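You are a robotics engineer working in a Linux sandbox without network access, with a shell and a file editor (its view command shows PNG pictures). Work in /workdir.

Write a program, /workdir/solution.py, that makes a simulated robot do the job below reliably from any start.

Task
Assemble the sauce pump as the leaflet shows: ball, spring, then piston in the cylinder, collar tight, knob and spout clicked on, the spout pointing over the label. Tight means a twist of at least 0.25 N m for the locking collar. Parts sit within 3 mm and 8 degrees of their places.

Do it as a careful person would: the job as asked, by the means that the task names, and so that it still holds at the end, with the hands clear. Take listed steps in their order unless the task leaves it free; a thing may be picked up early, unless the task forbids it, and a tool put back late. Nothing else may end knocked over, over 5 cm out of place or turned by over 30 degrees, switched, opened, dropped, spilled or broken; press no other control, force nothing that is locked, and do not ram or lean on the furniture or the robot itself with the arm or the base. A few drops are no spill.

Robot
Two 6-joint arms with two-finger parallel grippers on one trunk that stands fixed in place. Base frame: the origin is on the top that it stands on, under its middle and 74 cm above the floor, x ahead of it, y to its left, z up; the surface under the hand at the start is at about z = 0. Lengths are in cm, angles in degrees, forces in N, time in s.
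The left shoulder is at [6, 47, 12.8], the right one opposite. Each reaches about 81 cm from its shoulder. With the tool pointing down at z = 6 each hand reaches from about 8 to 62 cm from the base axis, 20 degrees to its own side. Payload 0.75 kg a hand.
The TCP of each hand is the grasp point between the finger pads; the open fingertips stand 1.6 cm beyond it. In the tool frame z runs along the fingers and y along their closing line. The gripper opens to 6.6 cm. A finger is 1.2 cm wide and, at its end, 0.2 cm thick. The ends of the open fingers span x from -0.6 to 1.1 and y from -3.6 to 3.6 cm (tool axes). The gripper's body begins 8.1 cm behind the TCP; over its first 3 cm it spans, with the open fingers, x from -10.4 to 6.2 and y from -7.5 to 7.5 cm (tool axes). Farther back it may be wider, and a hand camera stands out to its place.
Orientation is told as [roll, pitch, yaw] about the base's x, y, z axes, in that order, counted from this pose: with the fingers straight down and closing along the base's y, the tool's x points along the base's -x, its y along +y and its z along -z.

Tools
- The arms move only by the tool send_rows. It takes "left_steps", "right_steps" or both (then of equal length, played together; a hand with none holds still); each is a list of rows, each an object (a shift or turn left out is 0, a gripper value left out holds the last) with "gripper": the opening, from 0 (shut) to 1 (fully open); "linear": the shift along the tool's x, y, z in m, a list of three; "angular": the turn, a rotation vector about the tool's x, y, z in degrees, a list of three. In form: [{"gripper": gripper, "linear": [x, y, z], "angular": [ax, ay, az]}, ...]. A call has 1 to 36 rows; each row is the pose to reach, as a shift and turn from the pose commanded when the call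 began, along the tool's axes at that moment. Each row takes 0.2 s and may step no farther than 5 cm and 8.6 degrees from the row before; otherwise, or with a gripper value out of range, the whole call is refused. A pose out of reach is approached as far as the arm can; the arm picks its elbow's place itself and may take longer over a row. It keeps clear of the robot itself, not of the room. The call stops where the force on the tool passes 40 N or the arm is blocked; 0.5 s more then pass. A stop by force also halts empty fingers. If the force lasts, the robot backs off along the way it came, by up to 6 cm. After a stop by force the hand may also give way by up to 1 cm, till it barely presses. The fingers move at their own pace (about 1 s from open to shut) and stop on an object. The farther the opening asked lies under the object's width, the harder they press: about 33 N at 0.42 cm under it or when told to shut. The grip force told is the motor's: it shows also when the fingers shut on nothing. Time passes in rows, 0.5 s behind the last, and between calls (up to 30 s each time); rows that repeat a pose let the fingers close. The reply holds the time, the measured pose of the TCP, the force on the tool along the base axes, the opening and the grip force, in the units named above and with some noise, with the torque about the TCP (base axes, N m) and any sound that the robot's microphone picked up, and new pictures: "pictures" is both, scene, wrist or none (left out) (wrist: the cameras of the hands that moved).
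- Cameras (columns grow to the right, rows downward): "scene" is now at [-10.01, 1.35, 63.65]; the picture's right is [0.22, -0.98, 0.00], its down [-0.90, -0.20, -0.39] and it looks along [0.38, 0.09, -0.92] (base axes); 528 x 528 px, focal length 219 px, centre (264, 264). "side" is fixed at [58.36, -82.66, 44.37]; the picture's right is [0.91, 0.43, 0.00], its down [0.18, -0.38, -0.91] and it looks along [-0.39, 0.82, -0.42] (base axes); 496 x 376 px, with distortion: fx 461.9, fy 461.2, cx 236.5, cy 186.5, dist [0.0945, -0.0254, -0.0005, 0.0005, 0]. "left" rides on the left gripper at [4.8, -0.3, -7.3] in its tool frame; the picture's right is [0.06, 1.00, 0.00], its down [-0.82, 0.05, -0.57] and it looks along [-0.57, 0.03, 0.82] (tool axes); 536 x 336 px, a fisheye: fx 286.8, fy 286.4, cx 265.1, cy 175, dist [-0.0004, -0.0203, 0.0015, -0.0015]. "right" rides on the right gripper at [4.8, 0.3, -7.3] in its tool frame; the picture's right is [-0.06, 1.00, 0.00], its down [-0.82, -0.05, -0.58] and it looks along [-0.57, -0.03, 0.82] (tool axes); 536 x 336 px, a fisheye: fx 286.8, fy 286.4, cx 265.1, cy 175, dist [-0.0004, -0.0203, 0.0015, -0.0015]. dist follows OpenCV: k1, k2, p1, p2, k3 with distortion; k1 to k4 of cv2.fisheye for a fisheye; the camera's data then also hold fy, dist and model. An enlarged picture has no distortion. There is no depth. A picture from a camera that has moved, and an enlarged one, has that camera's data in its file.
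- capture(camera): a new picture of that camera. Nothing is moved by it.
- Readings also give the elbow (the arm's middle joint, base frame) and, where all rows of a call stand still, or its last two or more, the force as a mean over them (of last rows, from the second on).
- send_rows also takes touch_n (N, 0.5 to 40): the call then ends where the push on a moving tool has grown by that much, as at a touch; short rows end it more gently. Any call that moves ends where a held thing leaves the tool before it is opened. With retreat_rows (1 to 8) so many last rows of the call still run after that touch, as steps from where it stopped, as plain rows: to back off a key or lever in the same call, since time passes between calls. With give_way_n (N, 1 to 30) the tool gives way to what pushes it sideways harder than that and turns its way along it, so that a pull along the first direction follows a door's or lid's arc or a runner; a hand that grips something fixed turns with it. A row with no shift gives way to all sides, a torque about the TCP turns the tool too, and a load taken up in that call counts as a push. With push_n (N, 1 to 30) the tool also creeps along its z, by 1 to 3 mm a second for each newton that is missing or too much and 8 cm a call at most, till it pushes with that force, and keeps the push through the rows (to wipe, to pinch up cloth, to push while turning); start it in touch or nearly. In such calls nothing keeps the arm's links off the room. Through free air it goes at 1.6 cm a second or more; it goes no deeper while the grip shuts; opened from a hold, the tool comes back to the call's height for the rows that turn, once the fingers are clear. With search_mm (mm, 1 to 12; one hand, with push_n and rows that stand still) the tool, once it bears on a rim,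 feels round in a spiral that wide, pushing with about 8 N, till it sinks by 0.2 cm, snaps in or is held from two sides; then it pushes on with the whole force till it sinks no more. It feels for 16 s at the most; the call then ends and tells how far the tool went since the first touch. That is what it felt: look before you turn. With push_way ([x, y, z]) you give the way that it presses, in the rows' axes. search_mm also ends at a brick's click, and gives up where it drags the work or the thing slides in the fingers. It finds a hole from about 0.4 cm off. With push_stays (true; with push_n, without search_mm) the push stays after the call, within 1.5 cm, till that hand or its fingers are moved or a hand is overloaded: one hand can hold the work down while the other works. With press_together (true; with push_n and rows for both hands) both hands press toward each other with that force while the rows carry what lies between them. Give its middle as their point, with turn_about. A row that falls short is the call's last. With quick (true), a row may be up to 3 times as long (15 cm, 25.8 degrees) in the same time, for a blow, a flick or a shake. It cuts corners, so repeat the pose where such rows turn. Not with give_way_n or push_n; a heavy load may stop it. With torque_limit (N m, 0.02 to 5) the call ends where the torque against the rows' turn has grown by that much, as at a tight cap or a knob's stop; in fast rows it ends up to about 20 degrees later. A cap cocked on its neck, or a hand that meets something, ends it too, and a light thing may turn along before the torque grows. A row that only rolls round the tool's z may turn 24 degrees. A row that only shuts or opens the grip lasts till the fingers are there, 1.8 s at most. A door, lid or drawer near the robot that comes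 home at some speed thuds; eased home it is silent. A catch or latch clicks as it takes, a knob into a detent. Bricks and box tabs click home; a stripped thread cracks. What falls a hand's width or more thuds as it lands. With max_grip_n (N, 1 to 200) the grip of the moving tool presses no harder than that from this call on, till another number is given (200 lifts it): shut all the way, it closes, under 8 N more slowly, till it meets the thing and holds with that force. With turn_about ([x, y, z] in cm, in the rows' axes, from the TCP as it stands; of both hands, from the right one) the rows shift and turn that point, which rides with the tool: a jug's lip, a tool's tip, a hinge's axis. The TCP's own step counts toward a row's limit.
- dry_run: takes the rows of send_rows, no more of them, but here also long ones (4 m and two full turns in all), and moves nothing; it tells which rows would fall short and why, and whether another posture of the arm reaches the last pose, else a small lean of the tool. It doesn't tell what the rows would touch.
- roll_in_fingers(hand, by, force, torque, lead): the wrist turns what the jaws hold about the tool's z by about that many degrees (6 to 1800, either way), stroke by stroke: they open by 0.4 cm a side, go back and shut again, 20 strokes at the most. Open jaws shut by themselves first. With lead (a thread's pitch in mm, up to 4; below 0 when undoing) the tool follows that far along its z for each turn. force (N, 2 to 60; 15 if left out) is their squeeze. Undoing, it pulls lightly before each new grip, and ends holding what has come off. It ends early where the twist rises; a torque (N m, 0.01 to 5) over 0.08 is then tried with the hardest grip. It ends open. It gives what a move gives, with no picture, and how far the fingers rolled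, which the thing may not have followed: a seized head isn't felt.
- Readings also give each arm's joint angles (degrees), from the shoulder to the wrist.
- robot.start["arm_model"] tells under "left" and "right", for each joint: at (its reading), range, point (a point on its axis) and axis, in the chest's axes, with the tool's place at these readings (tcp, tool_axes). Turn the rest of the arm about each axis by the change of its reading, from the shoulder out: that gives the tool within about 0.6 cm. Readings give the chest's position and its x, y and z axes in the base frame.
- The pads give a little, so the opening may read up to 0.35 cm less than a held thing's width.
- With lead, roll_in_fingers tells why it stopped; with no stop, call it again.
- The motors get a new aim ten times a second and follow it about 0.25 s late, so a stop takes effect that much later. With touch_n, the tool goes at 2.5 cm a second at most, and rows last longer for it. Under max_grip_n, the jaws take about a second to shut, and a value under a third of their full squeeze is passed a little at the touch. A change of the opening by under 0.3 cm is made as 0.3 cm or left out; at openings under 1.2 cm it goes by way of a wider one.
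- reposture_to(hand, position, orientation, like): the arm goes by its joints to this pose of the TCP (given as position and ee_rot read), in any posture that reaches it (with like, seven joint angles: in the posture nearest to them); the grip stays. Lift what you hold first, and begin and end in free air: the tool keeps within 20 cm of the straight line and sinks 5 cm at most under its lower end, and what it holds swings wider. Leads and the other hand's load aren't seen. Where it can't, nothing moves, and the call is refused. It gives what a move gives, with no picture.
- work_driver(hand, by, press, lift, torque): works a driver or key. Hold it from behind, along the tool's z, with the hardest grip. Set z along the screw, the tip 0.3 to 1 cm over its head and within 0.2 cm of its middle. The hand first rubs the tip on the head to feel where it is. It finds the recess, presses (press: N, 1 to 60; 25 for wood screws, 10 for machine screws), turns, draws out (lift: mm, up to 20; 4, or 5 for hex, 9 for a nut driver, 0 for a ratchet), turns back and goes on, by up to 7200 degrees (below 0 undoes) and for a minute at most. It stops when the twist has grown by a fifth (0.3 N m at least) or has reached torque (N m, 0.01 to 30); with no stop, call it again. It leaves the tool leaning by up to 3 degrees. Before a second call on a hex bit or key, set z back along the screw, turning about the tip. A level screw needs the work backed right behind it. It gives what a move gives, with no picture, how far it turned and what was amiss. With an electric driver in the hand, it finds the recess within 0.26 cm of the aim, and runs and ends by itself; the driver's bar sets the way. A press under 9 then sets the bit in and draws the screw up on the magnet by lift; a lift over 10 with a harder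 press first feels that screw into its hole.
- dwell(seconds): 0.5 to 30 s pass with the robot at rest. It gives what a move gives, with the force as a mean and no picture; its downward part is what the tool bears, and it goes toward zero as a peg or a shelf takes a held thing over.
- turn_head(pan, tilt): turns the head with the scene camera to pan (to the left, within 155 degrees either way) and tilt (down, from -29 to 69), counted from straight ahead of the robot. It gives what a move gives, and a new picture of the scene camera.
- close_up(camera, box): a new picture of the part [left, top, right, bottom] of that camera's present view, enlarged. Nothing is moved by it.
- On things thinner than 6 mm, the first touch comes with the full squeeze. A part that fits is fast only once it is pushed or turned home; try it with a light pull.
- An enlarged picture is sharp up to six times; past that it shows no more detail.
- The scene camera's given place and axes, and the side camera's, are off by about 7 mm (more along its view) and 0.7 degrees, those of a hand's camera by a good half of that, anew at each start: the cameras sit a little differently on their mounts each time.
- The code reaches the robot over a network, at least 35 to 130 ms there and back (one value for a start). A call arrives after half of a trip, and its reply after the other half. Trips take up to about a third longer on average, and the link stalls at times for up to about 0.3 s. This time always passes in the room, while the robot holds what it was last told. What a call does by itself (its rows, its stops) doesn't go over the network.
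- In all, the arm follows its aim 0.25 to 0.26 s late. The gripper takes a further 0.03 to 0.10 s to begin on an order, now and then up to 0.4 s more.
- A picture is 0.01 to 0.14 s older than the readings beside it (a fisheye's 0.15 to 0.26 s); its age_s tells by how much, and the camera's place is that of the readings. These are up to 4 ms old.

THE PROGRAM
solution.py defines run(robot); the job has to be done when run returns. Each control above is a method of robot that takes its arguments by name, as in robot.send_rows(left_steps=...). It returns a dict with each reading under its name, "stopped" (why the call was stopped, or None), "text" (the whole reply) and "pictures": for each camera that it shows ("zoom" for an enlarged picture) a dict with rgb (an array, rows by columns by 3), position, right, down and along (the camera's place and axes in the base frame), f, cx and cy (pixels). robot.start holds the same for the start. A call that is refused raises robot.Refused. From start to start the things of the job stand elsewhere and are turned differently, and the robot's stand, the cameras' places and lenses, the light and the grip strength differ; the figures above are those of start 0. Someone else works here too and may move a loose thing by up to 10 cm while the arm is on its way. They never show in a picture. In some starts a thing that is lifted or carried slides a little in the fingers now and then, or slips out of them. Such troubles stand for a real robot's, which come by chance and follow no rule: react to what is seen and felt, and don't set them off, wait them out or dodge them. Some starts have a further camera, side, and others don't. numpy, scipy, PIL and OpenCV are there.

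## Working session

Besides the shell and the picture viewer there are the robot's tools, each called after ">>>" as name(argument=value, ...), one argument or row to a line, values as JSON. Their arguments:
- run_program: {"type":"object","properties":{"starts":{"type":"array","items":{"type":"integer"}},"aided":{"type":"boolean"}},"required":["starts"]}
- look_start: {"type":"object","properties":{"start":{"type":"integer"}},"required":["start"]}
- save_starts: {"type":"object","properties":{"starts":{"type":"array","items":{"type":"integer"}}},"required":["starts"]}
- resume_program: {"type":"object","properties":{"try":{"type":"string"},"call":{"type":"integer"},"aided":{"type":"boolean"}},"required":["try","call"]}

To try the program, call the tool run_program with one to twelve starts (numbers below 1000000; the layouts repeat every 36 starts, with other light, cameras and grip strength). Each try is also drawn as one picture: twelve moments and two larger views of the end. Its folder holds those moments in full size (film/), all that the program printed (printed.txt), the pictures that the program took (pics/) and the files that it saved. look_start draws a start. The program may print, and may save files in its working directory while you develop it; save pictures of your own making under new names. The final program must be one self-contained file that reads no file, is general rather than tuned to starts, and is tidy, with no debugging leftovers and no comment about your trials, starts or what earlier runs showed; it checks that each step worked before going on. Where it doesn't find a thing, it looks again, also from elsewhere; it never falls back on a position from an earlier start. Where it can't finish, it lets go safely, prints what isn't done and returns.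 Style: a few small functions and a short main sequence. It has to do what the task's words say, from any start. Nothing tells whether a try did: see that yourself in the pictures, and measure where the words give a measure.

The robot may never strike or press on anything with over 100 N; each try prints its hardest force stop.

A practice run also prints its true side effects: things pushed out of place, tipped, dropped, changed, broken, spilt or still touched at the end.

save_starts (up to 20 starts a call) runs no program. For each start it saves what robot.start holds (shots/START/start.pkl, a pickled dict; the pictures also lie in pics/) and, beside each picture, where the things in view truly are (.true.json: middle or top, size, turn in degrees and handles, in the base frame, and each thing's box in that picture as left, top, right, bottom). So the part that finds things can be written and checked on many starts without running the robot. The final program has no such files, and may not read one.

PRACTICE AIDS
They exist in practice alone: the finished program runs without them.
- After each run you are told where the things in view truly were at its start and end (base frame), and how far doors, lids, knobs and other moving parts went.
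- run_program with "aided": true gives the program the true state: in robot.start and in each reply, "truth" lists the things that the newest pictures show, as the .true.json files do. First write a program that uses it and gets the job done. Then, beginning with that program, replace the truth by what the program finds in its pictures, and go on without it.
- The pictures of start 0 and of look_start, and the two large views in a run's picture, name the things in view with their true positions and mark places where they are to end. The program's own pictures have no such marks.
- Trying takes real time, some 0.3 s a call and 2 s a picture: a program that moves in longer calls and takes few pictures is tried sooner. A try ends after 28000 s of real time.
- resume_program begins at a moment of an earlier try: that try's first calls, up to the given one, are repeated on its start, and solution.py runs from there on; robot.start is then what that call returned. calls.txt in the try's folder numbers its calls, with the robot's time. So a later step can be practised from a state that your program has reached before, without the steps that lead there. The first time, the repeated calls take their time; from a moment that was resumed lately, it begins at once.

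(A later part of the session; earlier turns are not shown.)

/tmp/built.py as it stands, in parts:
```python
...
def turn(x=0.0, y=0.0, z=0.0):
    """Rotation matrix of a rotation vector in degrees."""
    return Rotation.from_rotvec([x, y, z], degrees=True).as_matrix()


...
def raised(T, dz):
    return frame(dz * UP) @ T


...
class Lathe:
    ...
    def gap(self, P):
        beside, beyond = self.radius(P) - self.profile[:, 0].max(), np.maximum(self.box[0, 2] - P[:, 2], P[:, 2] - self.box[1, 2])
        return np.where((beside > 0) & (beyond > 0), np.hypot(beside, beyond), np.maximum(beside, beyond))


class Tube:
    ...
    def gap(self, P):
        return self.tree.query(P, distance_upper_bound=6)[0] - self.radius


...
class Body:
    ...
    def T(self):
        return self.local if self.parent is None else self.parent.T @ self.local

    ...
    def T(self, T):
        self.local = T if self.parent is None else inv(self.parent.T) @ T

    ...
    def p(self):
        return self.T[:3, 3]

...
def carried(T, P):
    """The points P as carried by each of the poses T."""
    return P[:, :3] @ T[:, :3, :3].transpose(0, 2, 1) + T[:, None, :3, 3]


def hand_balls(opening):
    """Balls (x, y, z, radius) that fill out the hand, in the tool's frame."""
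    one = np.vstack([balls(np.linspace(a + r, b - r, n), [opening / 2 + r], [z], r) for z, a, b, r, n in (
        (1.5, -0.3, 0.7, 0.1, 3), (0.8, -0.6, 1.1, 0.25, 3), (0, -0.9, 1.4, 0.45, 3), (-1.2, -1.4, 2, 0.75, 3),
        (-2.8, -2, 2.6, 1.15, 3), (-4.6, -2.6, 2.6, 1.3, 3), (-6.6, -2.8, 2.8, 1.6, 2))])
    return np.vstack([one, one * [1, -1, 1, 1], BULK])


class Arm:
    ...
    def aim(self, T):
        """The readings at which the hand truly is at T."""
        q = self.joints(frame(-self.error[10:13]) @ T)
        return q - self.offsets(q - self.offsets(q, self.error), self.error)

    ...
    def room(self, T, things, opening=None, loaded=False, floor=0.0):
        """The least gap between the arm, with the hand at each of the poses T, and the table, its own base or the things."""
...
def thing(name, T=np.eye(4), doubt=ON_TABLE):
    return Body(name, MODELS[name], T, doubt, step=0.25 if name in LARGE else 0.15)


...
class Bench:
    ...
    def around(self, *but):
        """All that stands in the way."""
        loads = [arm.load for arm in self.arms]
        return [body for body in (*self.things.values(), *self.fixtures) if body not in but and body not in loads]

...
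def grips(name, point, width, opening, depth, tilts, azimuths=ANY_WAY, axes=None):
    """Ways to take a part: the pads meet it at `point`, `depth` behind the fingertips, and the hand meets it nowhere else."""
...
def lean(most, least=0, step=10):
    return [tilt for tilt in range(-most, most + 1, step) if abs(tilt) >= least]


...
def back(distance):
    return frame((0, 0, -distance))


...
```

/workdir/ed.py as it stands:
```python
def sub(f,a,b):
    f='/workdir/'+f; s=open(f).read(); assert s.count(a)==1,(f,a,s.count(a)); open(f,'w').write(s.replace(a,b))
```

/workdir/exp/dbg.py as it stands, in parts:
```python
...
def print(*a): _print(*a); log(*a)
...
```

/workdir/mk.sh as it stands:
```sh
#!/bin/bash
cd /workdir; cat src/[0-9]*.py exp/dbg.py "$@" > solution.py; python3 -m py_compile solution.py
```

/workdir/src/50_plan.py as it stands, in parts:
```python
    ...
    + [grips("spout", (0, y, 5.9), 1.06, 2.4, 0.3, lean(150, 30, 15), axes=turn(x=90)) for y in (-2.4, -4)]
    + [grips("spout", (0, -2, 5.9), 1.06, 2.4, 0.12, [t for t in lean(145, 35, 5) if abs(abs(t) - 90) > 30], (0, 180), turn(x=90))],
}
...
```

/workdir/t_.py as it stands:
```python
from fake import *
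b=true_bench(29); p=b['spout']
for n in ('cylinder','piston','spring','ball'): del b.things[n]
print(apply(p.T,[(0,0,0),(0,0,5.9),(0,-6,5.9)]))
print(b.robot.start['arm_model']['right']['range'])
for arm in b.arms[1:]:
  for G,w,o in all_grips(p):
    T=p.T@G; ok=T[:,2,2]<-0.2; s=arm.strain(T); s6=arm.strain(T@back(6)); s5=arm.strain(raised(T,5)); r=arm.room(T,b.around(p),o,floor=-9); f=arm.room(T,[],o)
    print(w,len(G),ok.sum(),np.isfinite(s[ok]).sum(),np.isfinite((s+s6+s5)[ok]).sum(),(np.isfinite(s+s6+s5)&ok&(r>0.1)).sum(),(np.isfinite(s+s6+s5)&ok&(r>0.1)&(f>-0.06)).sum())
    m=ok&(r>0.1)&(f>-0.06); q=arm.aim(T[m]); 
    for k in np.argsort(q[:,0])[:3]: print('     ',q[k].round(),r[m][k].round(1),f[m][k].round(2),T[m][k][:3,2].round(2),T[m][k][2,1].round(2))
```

```bash
cd /workdir && cat >> t_.py <<'EOF'
print('---')
for y,dep in ((-2,0.12),(-1.5,0.12),(-3,0.12)):
  G,w,o=grips("wall",(0,y,5.9),1.06,2.4,dep,lean(170,10,5),(0,180),turn(x=90)); T=p.T@G; T=T[(T[:,2,2]<-0.2)&(T[:,0,2]<-0.4)]
  for t in T: print(y,t[:3,2].round(2),t[2,0].round(1),arm.aim(t).round(),arm.aim(t@back(6))[0].round(),arm.aim(raised(t,5))[0].round(),arm.room(t[None],b.around(p),o,floor=-9).round(1),arm.room(t[None],[],o).round(2),(thing('spout',p.T).gap(carried(t[None],hand_balls(1.06))[0])-hand_balls(1.06)[:,3]).min().round(2))
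EOF
python3 t_.py | sed -n '/---/,$p' | head -30
```

```text
---
-2 [-0.44  0.02 -0.9 ] 0.4 [ 80.  27. 105.  32.  56.  79.] 76.0 80.0 [2.4] [0.11] -0.01
-2 [-0.51  0.05 -0.86] 0.5 [ 78.  28. 106.  37.  57.  73.] 73.0 78.0 [2.6] [0.08] -0.01
-2 [-0.58  0.07 -0.81] 0.6 [ 75.  29. 107.  43.  58.  66.] 70.0 75.0 [2.4] [0.05] -0.01
-2 [-0.64  0.1  -0.76] 0.6 [ 73.  31. 107.  48.  60.  61.] 67.0 73.0 [1.8] [0.02] -0.12
-2 [-0.7   0.12 -0.7 ] 0.7 [ 71.  33. 108.  53.  62.  55.] 64.0 71.0 [0.4] [-0.] -0.26
-2 [-0.76  0.15 -0.64] 0.8 [ 69.  35. 108.  57.  65.  50.] 61.0 69.0 [-0.6] [-0.8] -0.39
-2 [-0.8   0.17 -0.57] 0.8 [ 67.  37. 109.  61.  68.  46.] 59.0 67.0 [-0.8] [-2.06] -0.51
-2 [-0.85  0.19 -0.5 ] 0.9 [ 65.  39. 109.  64.  71.  41.] 57.0 65.0 [-0.8] [-3.32] -0.6
-2 [-0.88  0.22 -0.42] 0.9 [ 64.  42. 109.  67.  74.  38.] 55.0 64.0 [-0.7] [-4.57] -0.65
-2 [-0.91  0.23 -0.34] 0.9 [ 63.  45. 108.  70.  78.  34.] 54.0 63.0 [-0.1] [-5.8] -0.64
-2 [-0.93  0.25 -0.26] 1.0 [ 62.  48. 108.  72.  82.  31.] 53.0 62.0 [-1.4] [-7.] -0.56
-2 [-0.93  0.25 -0.26] -1.0 [  62.   47.  108.   72.   82. -148.] 53.0 62.0 [-1.] [-3.13] -0.52
-2 [-0.91  0.23 -0.34] -0.9 [  63.   44.  108.   70.   78. -145.] 54.0 63.0 [0.5] [-2.26] -0.63
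-2 [-0.88  0.22 -0.42] -0.9 [  64.   41.  109.   67.   75. -142.] 56.0 64.0 [1.9] [-1.38] -0.69
-2 [-0.85  0.19 -0.5 ] -0.9 [  65.   39.  109.   64.   71. -138.] 57.0 65.0 [2.5] [-0.5] -0.68
-2 [-0.8   0.17 -0.57] -0.8 [  67.   36.  109.   61.   68. -134.] 60.0 67.0 [2.6] [-0.04] -0.6
-2 [-0.76  0.15 -0.64] -0.8 [  69.   34.  108.   57.   65. -129.] 62.0 69.0 [2.9] [-0.03] -0.49
-2 [-0.7   0.12 -0.7 ] -0.7 [  71.   32.  108.   53.   62. -124.] 64.0 71.0 [3.2] [-0.] -0.35
-2 [-0.64  0.1  -0.76] -0.6 [  73.   30.  107.   48.   60. -119.] 67.0 73.0 [3.1] [0.02] -0.21
-2 [-0.58  0.07 -0.81] -0.6 [  76.   29.  106.   43.   58. -113.] 70.0 76.0 [2.9] [0.05] -0.07
-2 [-0.51  0.05 -0.86] -0.5 [  78.   28.  106.   37.   57. -107.] 73.0 78.0 [2.7] [0.08] -0.01
-2 [-0.44  0.02 -0.9 ] -0.4 [  81.   27.  105.   32.   56. -100.] 77.0 81.0 [2.5] [0.11] -0.01
-1.5 [-0.44  0.02 -0.9 ] 0.4 [ 79.  27. 105.  31.  56.  78.] 75.0 79.0 [2.7] [0.11] -0.12
-1.5 [-0.51  0.05 -0.86] 0.5 [ 77.  28. 106.  37.  57.  72.] 72.0 77.0 [2.3] [0.08] -0.18
-1.5 [-0.58  0.07 -0.81] 0.6 [ 74.  29. 107.  43.  58.  66.] 69.0 74.0 [1.9] [0.05] -0.23
-1.5 [-0.64  0.1  -0.76] 0.6 [ 72.  31. 107.  48.  60.  60.] 66.0 72.0 [1.6] [0.02] -0.27
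-1.5 [-0.7   0.12 -0.7 ] 0.7 [ 70.  33. 108.  52.  63.  55.] 63.0 70.0 [0.4] [-0.] -0.4
-1.5 [-0.76  0.15 -0.64] 0.8 [ 68.  35. 108.  56.  65.  50.] 61.0 68.0 [-1.] [-0.8] -0.53
-1.5 [-0.8   0.17 -0.57] 0.8 [ 66.  37. 108.  60.  68.  45.] 58.0 66.0 [-1.3] [-2.06] -0.65
```

```bash
cd /workdir && cat > e_.py <<'EOF'
from ed import sub
sub('src/50_plan.py','''    + [grips("spout", (0, -2, 5.9), 1.06, 2.4, 0.12, [t for t in lean(145, 35, 5) if abs(abs(t) - 90) > 30], (0, 180), turn(x=90))],''','''    + [grips("spout", (0, y, 5.9), 1.06, 2.4, 0.12, [t for t in lean(145, 35, 5) if abs(abs(t) - 90) > 30], (0, 180), turn(x=90)) for y in (-2, -3.4)],''')
EOF
python3 e_.py; OMP_NUM_THREADS=1 python3 feas.py 29 0 17 11| cut -c1-250; ./mk.sh
```

```text
{'jar': [22, 22, 22, 22], 'lid': [312], 'cylinder': [456, 336], 'ball': [360], 'spring': [456, 432], 'piston': [456, 432], 'collar': [360, 432], 'knob': [360, 432], 'spout': [10, 508, 162, 272, 255, 18, 24]}
29 st[24. -0.] shift[0. 0.]  | spo r41w1t45t>l13w2t3h>(0,0) 12s
 0 st[ 37. -12.] shift[0. 0.]  | spo r30w2t3t>l12w2t13h>(0,0) 9s
17 st[35. -9.] shift[0. 0.]  | spo r39w1t36t>l12w2t3h>(0,0) 9s
11 st[30. -7.] shift[0. 0.]  | spo r36w1t7t>l12w2t13h>(0,0) 10s
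```

>>> run_program(
  starts=[12,13,14,15,16,17,18,19,20,21,22,29],
  aided=true,
)

```text
start 12: the program ran to its end; ended at 918 s after 597 calls; force stops 0; side effects: none; picture: runs/044_start12/film.png
truly, at the start (base frame, cm): sauce pump stand middle [19.3, -4.4, 4.3], turned 126.0 degrees; sauce jar middle [37.0, -11.9, 4.3], turned -162.0 degrees; pump lid middle [23.5, 14.9, 1.6], turned 98.0 degrees; pump cylinder middle [18.8, -41.4, 5.4], turned -7.0 degrees; valve ball middle [28.5, -28.0, 2.8], turned -90.0 degrees; pump spring middle [38.3, -37.3, 2.4], turned -109.0 degrees; pump piston middle [11.3, -25.4, 3.9], turned -60.0 degrees; locking collar middle [12.9, 29.2, 1.4], turned -103.0 degrees; plunger knob middle [49.1, 26.9, 1.4], turned -178.0 degrees; pump spout middle [35.6, -50.9, 0.9], turned -142.0 degrees; leaflet middle [56.1, -24.3, 13.3], turned -89.0 degrees
truly, at the end (base frame, cm): sauce pump stand middle [19.3, -4.4, 4.3], turned 125.0 degrees; sauce jar middle [19.4, -4.5, 5.7], turned 124.0 degrees; pump lid middle [19.4, -4.5, 10.9], turned 123.0 degrees; pump cylinder middle [17.9, -5.4, 8.2], turned -63.0 degrees; valve ball middle [17.9, -5.4, 4.0], turned 80.0 degrees; pump spring middle [17.9, -5.4, 7.6], turned 36.0 degrees; pump piston middle [17.9, -5.4, 13.9], turned -74.0 degrees; locking collar middle [17.9, -5.4, 12.8], turned -18.0 degrees; plunger knob middle [17.9, -5.4, 18.1], turned 127.0 degrees; pump spout middle [24.9, -1.0, 13.5], turned 123.0 degrees; tined rotor middle [31.0, 85.5, 6.1], turned -90.0 degrees
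The pump is assembled.

start 13: the program ran to its end; ended at 929 s after 602 calls; force stops 0; side effects: none; picture: runs/044_start13/film.png
truly, at the start (base frame, cm): sauce pump stand middle [14.8, 1.0, 4.3], turned 179.0 degrees; sauce jar middle [14.2, 19.4, 4.3], turned -72.0 degrees; pump lid middle [35.4, 16.9, 1.6], turned -64.0 degrees; pump cylinder middle [41.5, -0.8, 5.4], turned 30.0 degrees; valve ball middle [23.5, -23.0, 2.8], turned -90.0 degrees; pump spring middle [25.4, -5.4, 2.4], turned -15.0 degrees; pump piston middle [32.6, -34.3, 3.9], turned 91.0 degrees; locking collar middle [23.0, 37.2, 1.4], turned -75.0 degrees; plunger knob middle [38.8, 34.2, 1.4], turned 98.0 degrees; pump spout middle [31.6, -25.1, 0.9], turned -27.0 degrees; leaflet middle [52.1, -29.4, 13.3], turned -96.0 degrees
truly, at the end (base frame, cm): sauce pump stand middle [21.6, 5.0, 4.3], turned 178.0 degrees; sauce jar middle [21.7, 4.9, 5.7], turned 177.0 degrees; pump lid middle [21.8, 4.9, 10.9], turned 176.0 degrees; pump cylinder middle [21.7, 3.0, 8.2], turned -17.0 degrees; valve ball middle [21.7, 3.0, 4.0], turned -19.0 degrees; pump spring middle [21.7, 3.1, 7.6], turned -18.0 degrees; pump piston middle [21.6, 3.0, 13.9], turned 133.0 degrees; locking collar middle [21.7, 3.1, 12.8], turned -44.0 degrees; plunger knob middle [21.6, 3.0, 18.1], turned -39.0 degrees; pump spout middle [22.2, 11.4, 13.5], turned 177.0 degrees; tined rotor middle [26.0, 90.5, 6.1], turned -90.0 degrees; leaflet middle [52.1, -29.4, 13.3], turned -96.0 degrees
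The pump is assembled.

start 14: the program ran to its end; ended at 957 s after 625 calls; force stops 0; side effects: none; picture: runs/044_start14/film.png
truly, at the start (base frame, cm): sauce pump stand middle [18.0, -8.0, 4.3], turned 2.0 degrees; sauce jar middle [28.4, 17.1, 4.3], turned 118.0 degrees; pump lid middle [53.1, 20.4, 1.6], turned 17.0 degrees; pump cylinder middle [33.9, -45.7, 5.4], turned -136.0 degrees; valve ball middle [28.5, -28.0, 2.8], turned -90.0 degrees; pump spring middle [35.2, -24.0, 2.4], turned 57.0 degrees; pump piston middle [11.1, -23.6, 3.9], turned 135.0 degrees; locking collar middle [21.4, 32.5, 1.4], turned 57.0 degrees; plunger knob middle [46.3, 35.9, 1.4], turned -7.0 degrees; pump spout middle [22.2, -23.9, 0.9], turned -16.0 degrees; leaflet middle [54.8, -26.1, 13.3], turned -99.0 degrees
truly, at the end (base frame, cm): sauce pump stand middle [18.0, -8.0, 4.3], turned 2.0 degrees; sauce jar middle [18.0, -7.8, 5.7], turned 0.0 degrees; pump lid middle [18.1, -7.7, 10.9], turned 0.0 degrees; pump cylinder middle [18.2, -5.9, 8.2], turned 9.0 degrees; valve ball middle [18.2, -5.9, 4.0], turned -128.0 degrees; pump spring middle [18.1, -5.9, 7.6], turned -173.0 degrees; pump piston middle [18.1, -5.9, 13.9], turned 120.0 degrees; locking collar middle [18.1, -5.9, 12.8], turned -141.0 degrees; plunger knob middle [18.2, -5.9, 18.1], turned -152.0 degrees; pump spout middle [18.1, -14.2, 13.5], turned 0.0 degrees; tined rotor middle [31.0, 85.5, 6.1], turned -90.0 degrees; leaflet middle [54.8, -26.1, 13.3], turned -99.0 degrees
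The pump is assembled.

start 15: the program ran to its end; ended at 1054 s after 688 calls; force stops 0; side effects: none; picture: runs/044_start15/film.png
truly, at the start (base frame, cm): sauce pump stand middle [18.0, -1.3, 4.3], turned -172.0 degrees; sauce jar middle [30.9, 16.1, 4.3], turned 178.0 degrees; pump lid middle [6.0, 17.4, 1.6], turned 116.0 degrees; pump cylinder middle [17.0, -39.9, 5.4], turned 14.0 degrees; valve ball middle [23.5, -23.0, 2.8], turned -90.0 degrees; pump spring middle [34.5, -5.7, 2.4], turned 95.0 degrees; pump piston middle [10.7, -16.3, 3.9], turned -125.0 degrees; locking collar middle [9.1, 34.0, 1.4], turned -13.0 degrees; plunger knob middle [46.2, 29.9, 1.4], turned -101.0 degrees; pump spout middle [16.2, -31.1, 0.9], turned 116.0 degrees; leaflet middle [52.9, -20.8, 13.3], turned -84.0 degrees
truly, at the end (base frame, cm): sauce pump stand middle [18.0, -1.3, 4.3], turned -172.0 degrees; sauce jar middle [18.0, -1.4, 5.7], turned -173.0 degrees; pump lid middle [18.0, -1.4, 10.9], turned -175.0 degrees; pump cylinder middle [18.2, -3.2, 8.2], turned -57.0 degrees; pump spring middle [18.1, -3.2, 7.6], turned -169.0 degrees; pump piston middle [18.2, -3.2, 13.9], turned -151.0 degrees; locking collar middle [18.1, -3.2, 12.8], turned 17.0 degrees; plunger knob middle [18.2, -3.3, 18.1], turned -152.0 degrees; pump spout middle [17.3, 5.0, 13.5], turned -173.0 degrees; tined rotor middle [26.0, 90.5, 6.1], turned -90.0 degrees
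Trouble: the spout is not where it was.
The pump is assembled.

start 16: the program ran to its end; ended at 1008 s after 643 calls; force stops 0; side effects: none; picture: runs/044_start16/film.png
truly, at the start (base frame, cm): sauce pump stand middle [36.6, -10.9, 4.3], turned -28.0 degrees; sauce jar middle [39.8, 12.7, 4.3], turned -131.0 degrees; pump lid middle [15.2, 5.8, 1.6], turned 159.0 degrees; pump cylinder middle [19.3, -36.4, 5.4], turned 114.0 degrees; valve ball middle [28.5, -28.0, 2.8], turned -90.0 degrees; pump spring middle [12.3, -13.4, 2.4], turned 148.0 degrees; pump piston middle [36.6, -23.4, 3.9], turned 44.0 degrees; locking collar middle [22.8, 46.1, 1.4], turned -7.0 degrees; plunger knob middle [29.8, 31.5, 1.4], turned 103.0 degrees; pump spout middle [31.7, -37.7, 2.0], turned -19.0 degrees; leaflet middle [57.9, -32.8, 13.3], turned -95.0 degrees
truly, at the end (base frame, cm): sauce pump stand middle [36.6, -10.8, 4.3], turned -28.0 degrees; sauce jar middle [36.6, -10.8, 5.7], turned 150.0 degrees; pump lid middle [36.6, -10.8, 10.9], turned -31.0 degrees; pump cylinder middle [37.5, -9.3, 8.2], turned 126.0 degrees; valve ball middle [37.5, -9.3, 4.0], turned -95.0 degrees; pump spring middle [37.5, -9.3, 7.6], turned 38.0 degrees; pump piston middle [37.5, -9.3, 13.9], turned 12.0 degrees; locking collar middle [37.5, -9.3, 12.8], turned 70.0 degrees; plunger knob middle [37.5, -9.3, 18.1], turned -1.0 degrees; pump spout middle [33.3, -16.4, 13.5], turned -29.0 degrees; tined rotor middle [31.0, 85.5, 6.1], turned -90.0 degrees; leaflet middle [57.9, -32.8, 13.3], turned -95.0 degrees
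The pump is assembled.

start 17: the program ran to its end; ended at 999 s after 645 calls; force stops 0; side effects: none; picture: runs/044_start17/film.png
truly, at the start (base frame, cm): sauce pump stand middle [35.0, -8.7, 4.3], turned -102.0 degrees; sauce jar middle [35.4, 9.1, 4.3], turned -69.0 degrees; pump lid middle [19.3, 27.9, 1.6], turned -91.0 degrees; pump cylinder middle [36.6, -28.8, 5.4], turned -122.0 degrees; valve ball middle [28.5, -28.0, 2.8], turned -90.0 degrees; pump spring middle [41.9, -42.9, 2.4], turned 20.0 degrees; pump piston middle [12.8, -19.6, 3.9], turned 162.0 degrees; locking collar middle [27.1, 46.4, 1.4], turned 118.0 degrees; plunger knob middle [50.5, 21.6, 1.4], turned -41.0 degrees; pump spout middle [22.9, -45.4, 0.9], turned -152.0 degrees; leaflet middle [58.8, -23.0, 13.3], turned -93.0 degrees
truly, at the end (base frame, cm): sauce pump stand middle [35.1, -8.7, 4.3], turned -102.0 degrees; sauce jar middle [35.1, -8.7, 5.7], turned -104.0 degrees; pump lid middle [35.2, -8.7, 10.9], turned -105.0 degrees; pump cylinder middle [36.9, -9.2, 8.2], turned -110.0 degrees; valve ball middle [36.9, -9.2, 4.0], turned -120.0 degrees; pump spring middle [36.9, -9.3, 7.6], turned 16.0 degrees; pump piston middle [36.9, -9.2, 13.9], turned 56.0 degrees; locking collar middle [37.0, -9.2, 12.8], turned 142.0 degrees; plunger knob middle [36.9, -9.2, 18.1], turned -129.0 degrees; pump spout middle [28.9, -7.1, 13.5], turned -104.0 degrees; tined rotor middle [31.0, 85.5, 6.1], turned -90.0 degrees
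The pump is assembled.

start 18: the program ran to its end; ended at 1099 s after 690 calls; force stops 0; side effects: none; picture: runs/044_start18/film.png
truly, at the start (base frame, cm): sauce pump stand middle [14.6, 0.7, 4.3], turned 172.0 degrees; sauce jar middle [46.0, 12.6, 4.3], turned -60.0 degrees; pump lid middle [26.4, 23.1, 1.6], turned 115.0 degrees; pump cylinder middle [25.6, -0.6, 5.4], turned -147.0 degrees; valve ball middle [28.5, -18.0, 2.8], turned -90.0 degrees; pump spring middle [16.2, -12.9, 2.4], turned -174.0 degrees; pump piston middle [35.4, -36.5, 3.9], turned 175.0 degrees; locking collar middle [41.5, 55.1, 1.4], turned -79.0 degrees; plunger knob middle [38.2, 38.9, 1.4], turned -101.0 degrees; pump spout middle [35.0, -10.0, 0.9], turned -148.0 degrees; leaflet middle [52.0, -23.3, 13.3], turned -88.0 degrees
truly, at the end (base frame, cm): sauce pump stand middle [19.9, 15.3, 4.3], turned 171.0 degrees; sauce jar middle [19.9, 15.2, 5.7], turned 170.0 degrees; pump lid middle [19.9, 15.2, 10.9], turned 169.0 degrees; pump cylinder middle [19.6, 13.5, 8.2], turned -169.0 degrees; valve ball middle [19.6, 13.5, 4.0], turned -69.0 degrees; pump spring middle [19.7, 13.5, 7.6], turned -145.0 degrees; pump piston middle [19.5, 13.5, 13.9], turned -169.0 degrees; locking collar middle [19.6, 13.5, 12.8], turned 43.0 degrees; plunger knob middle [19.4, 13.4, 18.1], turned -125.0 degrees; pump spout middle [21.0, 21.7, 13.5], turned 172.0 degrees; tined rotor middle [31.0, 95.5, 6.1], turned -90.0 degrees
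Trouble: the lid is not where it was.
The pump is assembled.

start 19: the program ran to its end; ended at 1258 s after 804 calls; force stops 0; side effects: none; picture: runs/044_start19/film.png
truly, at the start (base frame, cm): sauce pump stand middle [48.3, 2.5, 4.3], turned 91.0 degrees; sauce jar middle [17.2, 0.0, 4.3], turned 119.0 degrees; pump lid middle [16.2, 32.6, 1.6], turned -24.0 degrees; pump cylinder middle [19.4, -44.8, 5.4], turned 3.0 degrees; valve ball middle [28.5, -28.0, 2.8], turned -90.0 degrees; pump spring middle [34.5, -19.3, 2.4], turned 11.0 degrees; pump piston middle [16.1, -37.9, 3.9], turned -172.0 degrees; locking collar middle [51.6, 39.1, 1.4], turned -93.0 degrees; plunger knob middle [34.6, 9.4, 1.4], turned 92.0 degrees; pump spout middle [36.2, -28.1, 0.9], turned -158.0 degrees; leaflet middle [55.4, -28.7, 13.3], turned -96.0 degrees
truly, at the end (base frame, cm): sauce pump stand middle [38.6, 10.4, 4.3], turned 88.0 degrees; sauce jar middle [38.7, 10.4, 5.7], turned -94.0 degrees; pump lid middle [38.7, 10.4, 10.9], turned 84.0 degrees; pump cylinder middle [36.9, 10.5, 8.2], turned -122.0 degrees; valve ball middle [36.9, 10.5, 4.0], turned -105.0 degrees; pump spring middle [36.8, 10.5, 7.6], turned 54.0 degrees; pump piston middle [36.9, 10.5, 13.9], turned 41.0 degrees; locking collar middle [36.9, 10.5, 12.8], turned -159.0 degrees; plunger knob middle [36.9, 10.5, 18.1], turned 134.0 degrees; pump spout middle [45.2, 10.0, 13.5], turned 90.0 degrees; tined rotor middle [31.0, 85.5, 6.1], turned -90.0 degrees; leaflet middle [55.4, -28.7, 13.3], turned -96.0 degrees
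Trouble: the lid or the jar is not to be seen.
Trouble: the lid or the jar is not to be seen.
Trouble: the lid or the jar is not to be seen.
Trouble: the spout does not sit right.
The pump is assembled.

start 20: the program ran to its end; ended at 902 s after 613 calls; force stops 0; side effects: none; picture: runs/044_start20/film.png
truly, at the start (base frame, cm): sauce pump stand middle [24.7, -5.8, 4.3], turned 142.0 degrees; sauce jar middle [47.0, 10.1, 4.3], turned -132.0 degrees; pump lid middle [20.5, 21.3, 1.6], turned 16.0 degrees; pump cylinder middle [38.1, -27.0, 5.4], turned 119.0 degrees; valve ball middle [28.5, -28.0, 2.8], turned -90.0 degrees; pump spring middle [41.2, -15.9, 2.4], turned 141.0 degrees; pump piston middle [35.9, -19.5, 3.9], turned 154.0 degrees; locking collar middle [40.9, 39.1, 1.4], turned -90.0 degrees; plunger knob middle [43.2, 30.7, 1.4], turned 177.0 degrees; pump spout middle [18.4, -38.4, 0.9], turned 91.0 degrees; leaflet middle [56.1, -37.3, 13.3], turned -89.0 degrees
truly, at the end (base frame, cm): sauce pump stand middle [24.7, -5.8, 4.3], turned 142.0 degrees; sauce jar middle [24.7, -5.9, 5.7], turned 141.0 degrees; pump lid middle [24.7, -6.0, 10.9], turned 139.0 degrees; pump cylinder middle [23.5, -7.4, 8.2], turned 140.0 degrees; valve ball middle [23.5, -7.4, 4.0], turned -73.0 degrees; pump spring middle [23.5, -7.4, 7.6], turned 138.0 degrees; pump piston middle [23.5, -7.3, 13.9], turned -129.0 degrees; locking collar middle [23.5, -7.4, 12.8], turned -122.0 degrees; plunger knob middle [23.5, -7.3, 18.1], turned 49.0 degrees; pump spout middle [28.8, -1.0, 13.5], turned 141.0 degrees; tined rotor middle [31.0, 85.5, 6.1], turned -90.0 degrees; leaflet middle [56.1, -37.3, 13.3], turned -89.0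 degrees
Trouble: the piston or the cylinder is not to be seen.
The pump is assembled.

start 21: the program ran to its end; ended at 896 s after 627 calls; force stops 0; side effects: none; picture: runs/044_start21/film.png
truly, at the start (base frame, cm): sauce pump stand middle [20.8, 30.9, 4.3], turned -40.0 degrees; sauce jar middle [20.9, 7.6, 4.3], turned -84.0 degrees; pump lid middle [48.0, 31.8, 1.6], turned 18.0 degrees; pump cylinder middle [15.2, -35.0, 5.4], turned -140.0 degrees; valve ball middle [28.5, -18.0, 2.8], turned -90.0 degrees; pump spring middle [17.5, -13.7, 2.4], turned 107.0 degrees; pump piston middle [32.5, -35.1, 3.9], turned -147.0 degrees; locking collar middle [32.1, 47.7, 1.4], turned -108.0 degrees; plunger knob middle [35.3, 37.4, 1.4], turned 93.0 degrees; pump spout middle [32.8, -8.1, 0.9], turned 46.0 degrees; leaflet middle [59.4, -19.7, 13.3], turned -94.0 degrees
truly, at the end (base frame, cm): sauce pump stand middle [27.8, 13.1, 4.3], turned -40.0 degrees; sauce jar middle [27.7, 13.0, 5.7], turned -41.0 degrees; pump lid middle [27.7, 12.9, 10.9], turned -42.0 degrees; pump cylinder middle [28.9, 14.3, 8.2], turned 88.0 degrees; valve ball middle [28.9, 14.3, 4.0], turned -71.0 degrees; pump spring middle [29.0, 14.3, 7.6], turned -153.0 degrees; pump piston middle [28.9, 14.2, 13.9], turned -159.0 degrees; locking collar middle [28.9, 14.3, 12.8], turned 168.0 degrees; plunger knob middle [28.8, 14.2, 18.1], turned 53.0 degrees; pump spout middle [23.4, 8.0, 13.5], turned -40.0 degrees; tined rotor middle [31.0, 95.5, 6.1], turned -90.0 degrees
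The pump is assembled.

start 22: the program ran to its end; ended at 947 s after 596 calls; force stops 0; side effects: none; picture: runs/044_start22/film.png
truly, at the start (base frame, cm): sauce pump stand middle [23.6, 12.2, 4.3], turned 15.0 degrees; sauce jar middle [40.7, 18.8, 4.3], turned -179.0 degrees; pump lid middle [19.5, 31.2, 1.6], turned -50.0 degrees; pump cylinder middle [24.0, -9.9, 5.4], turned -13.0 degrees; valve ball middle [28.5, -18.0, 2.8], turned -90.0 degrees; pump spring middle [36.9, -21.4, 2.4], turned -117.0 degrees; pump piston middle [9.9, -33.1, 3.9], turned 50.0 degrees; locking collar middle [34.0, 38.2, 1.4], turned 122.0 degrees; plunger knob middle [42.6, 53.4, 1.4], turned 106.0 degrees; pump spout middle [23.5, -39.9, 0.9], turned 131.0 degrees; leaflet middle [54.3, -23.8, 13.3], turned -95.0 degrees
truly, at the end (base frame, cm): sauce pump stand middle [23.6, 12.2, 4.3], turned 14.0 degrees; sauce jar middle [23.6, 12.2, 5.7], turned -167.0 degrees; pump lid middle [23.5, 12.3, 10.9], turned 12.0 degrees; pump cylinder middle [23.2, 14.1, 8.2], turned -4.0 degrees; valve ball middle [23.2, 14.1, 4.0], turned -69.0 degrees; pump spring middle [23.3, 14.1, 7.6], turned -140.0 degrees; pump piston middle [23.2, 14.1, 13.9], turned -73.0 degrees; locking collar middle [23.2, 14.0, 12.8], turned 112.0 degrees; plunger knob middle [23.2, 14.1, 18.1], turned 32.0 degrees; pump spout middle [25.0, 5.9, 13.5], turned 14.0 degrees; tined rotor middle [31.0, 95.5, 6.1], turned -90.0 degrees
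The pump is assembled.

start 29: the program ran to its end; ended at 1037 s after 694 calls; force stops 0; side effects: none; picture: runs/044_start29/film.png
truly, at the start (base frame, cm): sauce pump stand middle [24.2, -0.1, 4.3], turned 92.0 degrees; sauce jar middle [25.3, 12.4, 4.3], turned -93.0 degrees; pump lid middle [15.6, 27.0, 1.6], turned -90.0 degrees; pump cylinder middle [5.6, -19.0, 5.4], turned -137.0 degrees; valve ball middle [23.5, -23.0, 2.8], turned -90.0 degrees; pump spring middle [32.7, -16.9, 2.4], turned 180.0 degrees; pump piston middle [11.2, 1.7, 3.9], turned -39.0 degrees; locking collar middle [36.0, 30.5, 1.4], turned 99.0 degrees; plunger knob middle [1.8, 30.6, 1.4], turned 148.0 degrees; pump spout middle [1.0, -13.0, 0.9], turned 73.0 degrees; leaflet middle [49.1, -27.5, 13.3], turned -85.0 degrees
truly, at the end (base frame, cm): sauce pump stand middle [24.2, -0.1, 4.3], turned 92.0 degrees; sauce jar middle [24.2, -0.1, 5.7], turned -90.0 degrees; pump lid middle [24.1, -0.2, 10.9], turned 88.0 degrees; pump cylinder middle [22.3, -0.1, 8.2], turned 156.0 degrees; pump spring middle [22.3, -0.1, 7.6], turned -77.0 degrees; pump piston middle [22.3, -0.1, 13.9], turned -102.0 degrees; locking collar middle [22.3, -0.1, 12.8], turned -122.0 degrees; plunger knob middle [22.3, 0.0, 18.1], turned -136.0 degrees; pump spout middle [30.6, -0.3, 13.5], turned 90.0 degrees; leaflet middle [49.1, -27.5, 13.3], turned -85.0 degrees
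Trouble: the lid does not sit right.
The pump is assembled.
```

```bash
cd /workdir && ls && wc -l src/*.py && python3 sum.py 044 | head -80
```

```text
__pycache__
alltruth.txt
bl.py
ck.py
dev.py
dry.py
e_.py
ed.py
exp
fake.py
feas.py
g1.py
g10.py
g11.py
g2.py
g3.py
g4.py
g5.py
g6.py
g7.py
g8.py
g9.py
geo0.pkl
geofit.py
h2.py
helix.py
kinfit.pkl
lg.py
lib0.py
mk.sh
mont.py
mos.py
mounts.pkl
mstat.py
odd.py
odd2.py
odd3.py
p1.py
p2.py
p3.py
p4.py
p5.py
p6.py
pics
plotlay.py
raw.py
re2.py
relook.py
rims.py
rims2.py
rs.sh
runs
sc.py
shots
solution.py
sp.py
src
src_v1
src_v2
start0
sum.py
t1.py
t_.py
tf.py
tr.py
v.png
v0.png
v1.png
v2.png
   90 src/00_head.py
  177 src/10_shapes.py
   61 src/15_models.py
  248 src/20_fit.py
  251 src/30_arm.py
  149 src/35_find.py
  200 src/40_look.py
  121 src/45_survey.py
  215 src/50_plan.py
  443 src/60_steps.py
 1955 total
044_start12  596 pics 88 clock 918.3 cpu 57 tw 3 ['0.41', '0.58']
      ball:  252 send_rows {'heard': 'thud'}
      knob:  514 send_rows {'stopped': 'stopped in row 3 (left hand): it sank and bears again, or ; search
      spout:  584 send_rows {'stopped': 'stopped in row 3 (left hand): it sank and bears again, or ; search
      FINAL spout[-0.4 -0.   0. ]y-2t0
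044_start13  601 pics 91 clock 929.0 cpu 80 tw 3 ['0.46', '0.61']
      bring_near: drag
      ball:  252 send_rows {'heard': 'thud'}
      collar:  403 send_rows {'stopped': 'stopped in row 3 (left hand): it sank and bears again, or ; search
      knob:  518 send_rows {'stopped': 'stopped in row 3 (left hand): it sank and bears again, or ; search
      FINAL cylinder[-0.2  0.2 -0. ]y0t0 ball[-0.2  0.2 -0. ]y0t0 spout[-0.4  0.1 -0. ]y-1t0
044_start14  624 pics 95 clock 956.6 cpu 85 tw 4 ['0.22', '0.58']
      ball:  233 send_rows {'heard': 'thud'}
      knob:  494 send_rows {'stopped': 'stopped in row 3 (left hand): it sank and bears again, or ; search
      spout: table
      FINAL lid[0.1 0.3 0. ]y-2t0 cylinder[0.3 0.3 0. ]y0t0 ball[0.3 0.3 0. ]y-0t0 spring[0.2 0.3 0. ]y-0t0 piston[0.2 0.3 0. ]y0t1 collar[0.2 0.3 0. ]y-0t0 knob[0.3 0.3 0. ]y-0t1 spout[-0.1  0.3  0. ]y-2t0
044_start15  687 pics 111 clock 1054.3 cpu 8 tw 3 ['0.31', '0.52']
      spout: the spout is not where it was.
044_start16  642 pics 96 clock 1007.9 cpu 90 tw 3 ['0.44', '0.55']
      spout: table
      FINAL spout[-0.3  0.   0. ]y-1t0
044_start17  644 pics 90 clock 999.4 cpu 84 tw 4 ['0.25', '0.58']
      collar:  386 send_rows {'stopped': 'stopped in row 3 (left hand): it sank and bears again, or ; search
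      spout: table
      FINAL spout[-0.3  0.1  0. ]y-2t0
044_start18  689 pics 109 clock 1099.1 cpu 8 tw 4 ['0.45', '0.5']
      bring_near: drag x2; table
      lid: the lid is not where it was.
      knob:  573 send_rows {'stopped': 'stopped in row 3 (left hand): it sank and bears again, or ; search
      FINAL knob[0.2 0.2 0. ]y0t1
044_start19  803 pics 141 clock 1257.8 cpu 1 tw 4 ['0.35', '0.61']
      bring_near: drag x2; table
      lid: the lid or the jar is not to be seen. x3
      ball:  382 send_rows {'heard': 'thud'}
      collar:  555 send_rows {'stopped': 'stopped in row 3 (left hand): it sank and bears again, or ; search
      spout:  739 send_rows {'stopped': 'stopped in row 3 (left hand): it sank and bears again, or ; search; the spout does not sit right.;  790 send_rows {'heard': 'pop'}
      FINAL lid[ 0.  -0.1  0. ]y-4t0
044_start20  612 pics 98 clock 901.4 cpu 78 tw 4 ['0.44', '0.52']
      piston: the piston or the cylinder is not to be seen.
      FINAL spout[-0.3  0.2 -0. ]y-1t0
044_start21  626 pics 93 clock 895.6 cpu 60 tw 2 ['0.22', '0.54']
      bring_near: drag x2; table
      ball:  278 send_rows {'heard': 'thud'}
      collar:  435 send_rows {'stopped': 'stopped in row 3 (left hand): it sank and bears again, or ; search
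      FINAL piston[ 0.1 -0.3  0. ]y-0t1 knob[ 0.1 -0.3  0. ]y0t1 spout[-0.1 -0.2  0. ]y0t0
044_start22  595 pics 92 clock 946.4 cpu 66 tw 3 ['0.27', '0.53']
      ball:  230 send_rows {'heard': 'thud'}
      collar:  389 send_rows {'stopped': 'stopped in row 3 (left hand): it sank and bears again, or ; search
044_start29  693 pics 110 clock 1036.7 cpu 9 tw 4 ['0.41', '0.53']
      lid: the lid does not sit right.
      ball:  302 send_rows {'heard': 'thud'}
      knob:  569 send_rows {'stopped': 'stopped in row 3 (left hand): it sank and bears again, or ; search
      spout: table
      FINAL lid[-0.1  0.1 -0. ]y-4t0 spout[-0.4  0.1 -0. ]y-2t0
```

```bash
cd /workdir && ./mk.sh && cat mk.sh && python3 -c "import ast;ast.parse(open('solution.py').read())" && wc -l solution.py
```

```text
#!/bin/bash
cd /workdir; cat src/[0-9]*.py exp/dbg.py "$@" > solution.py; python3 -m py_compile solution.py
2085 solution.py
```

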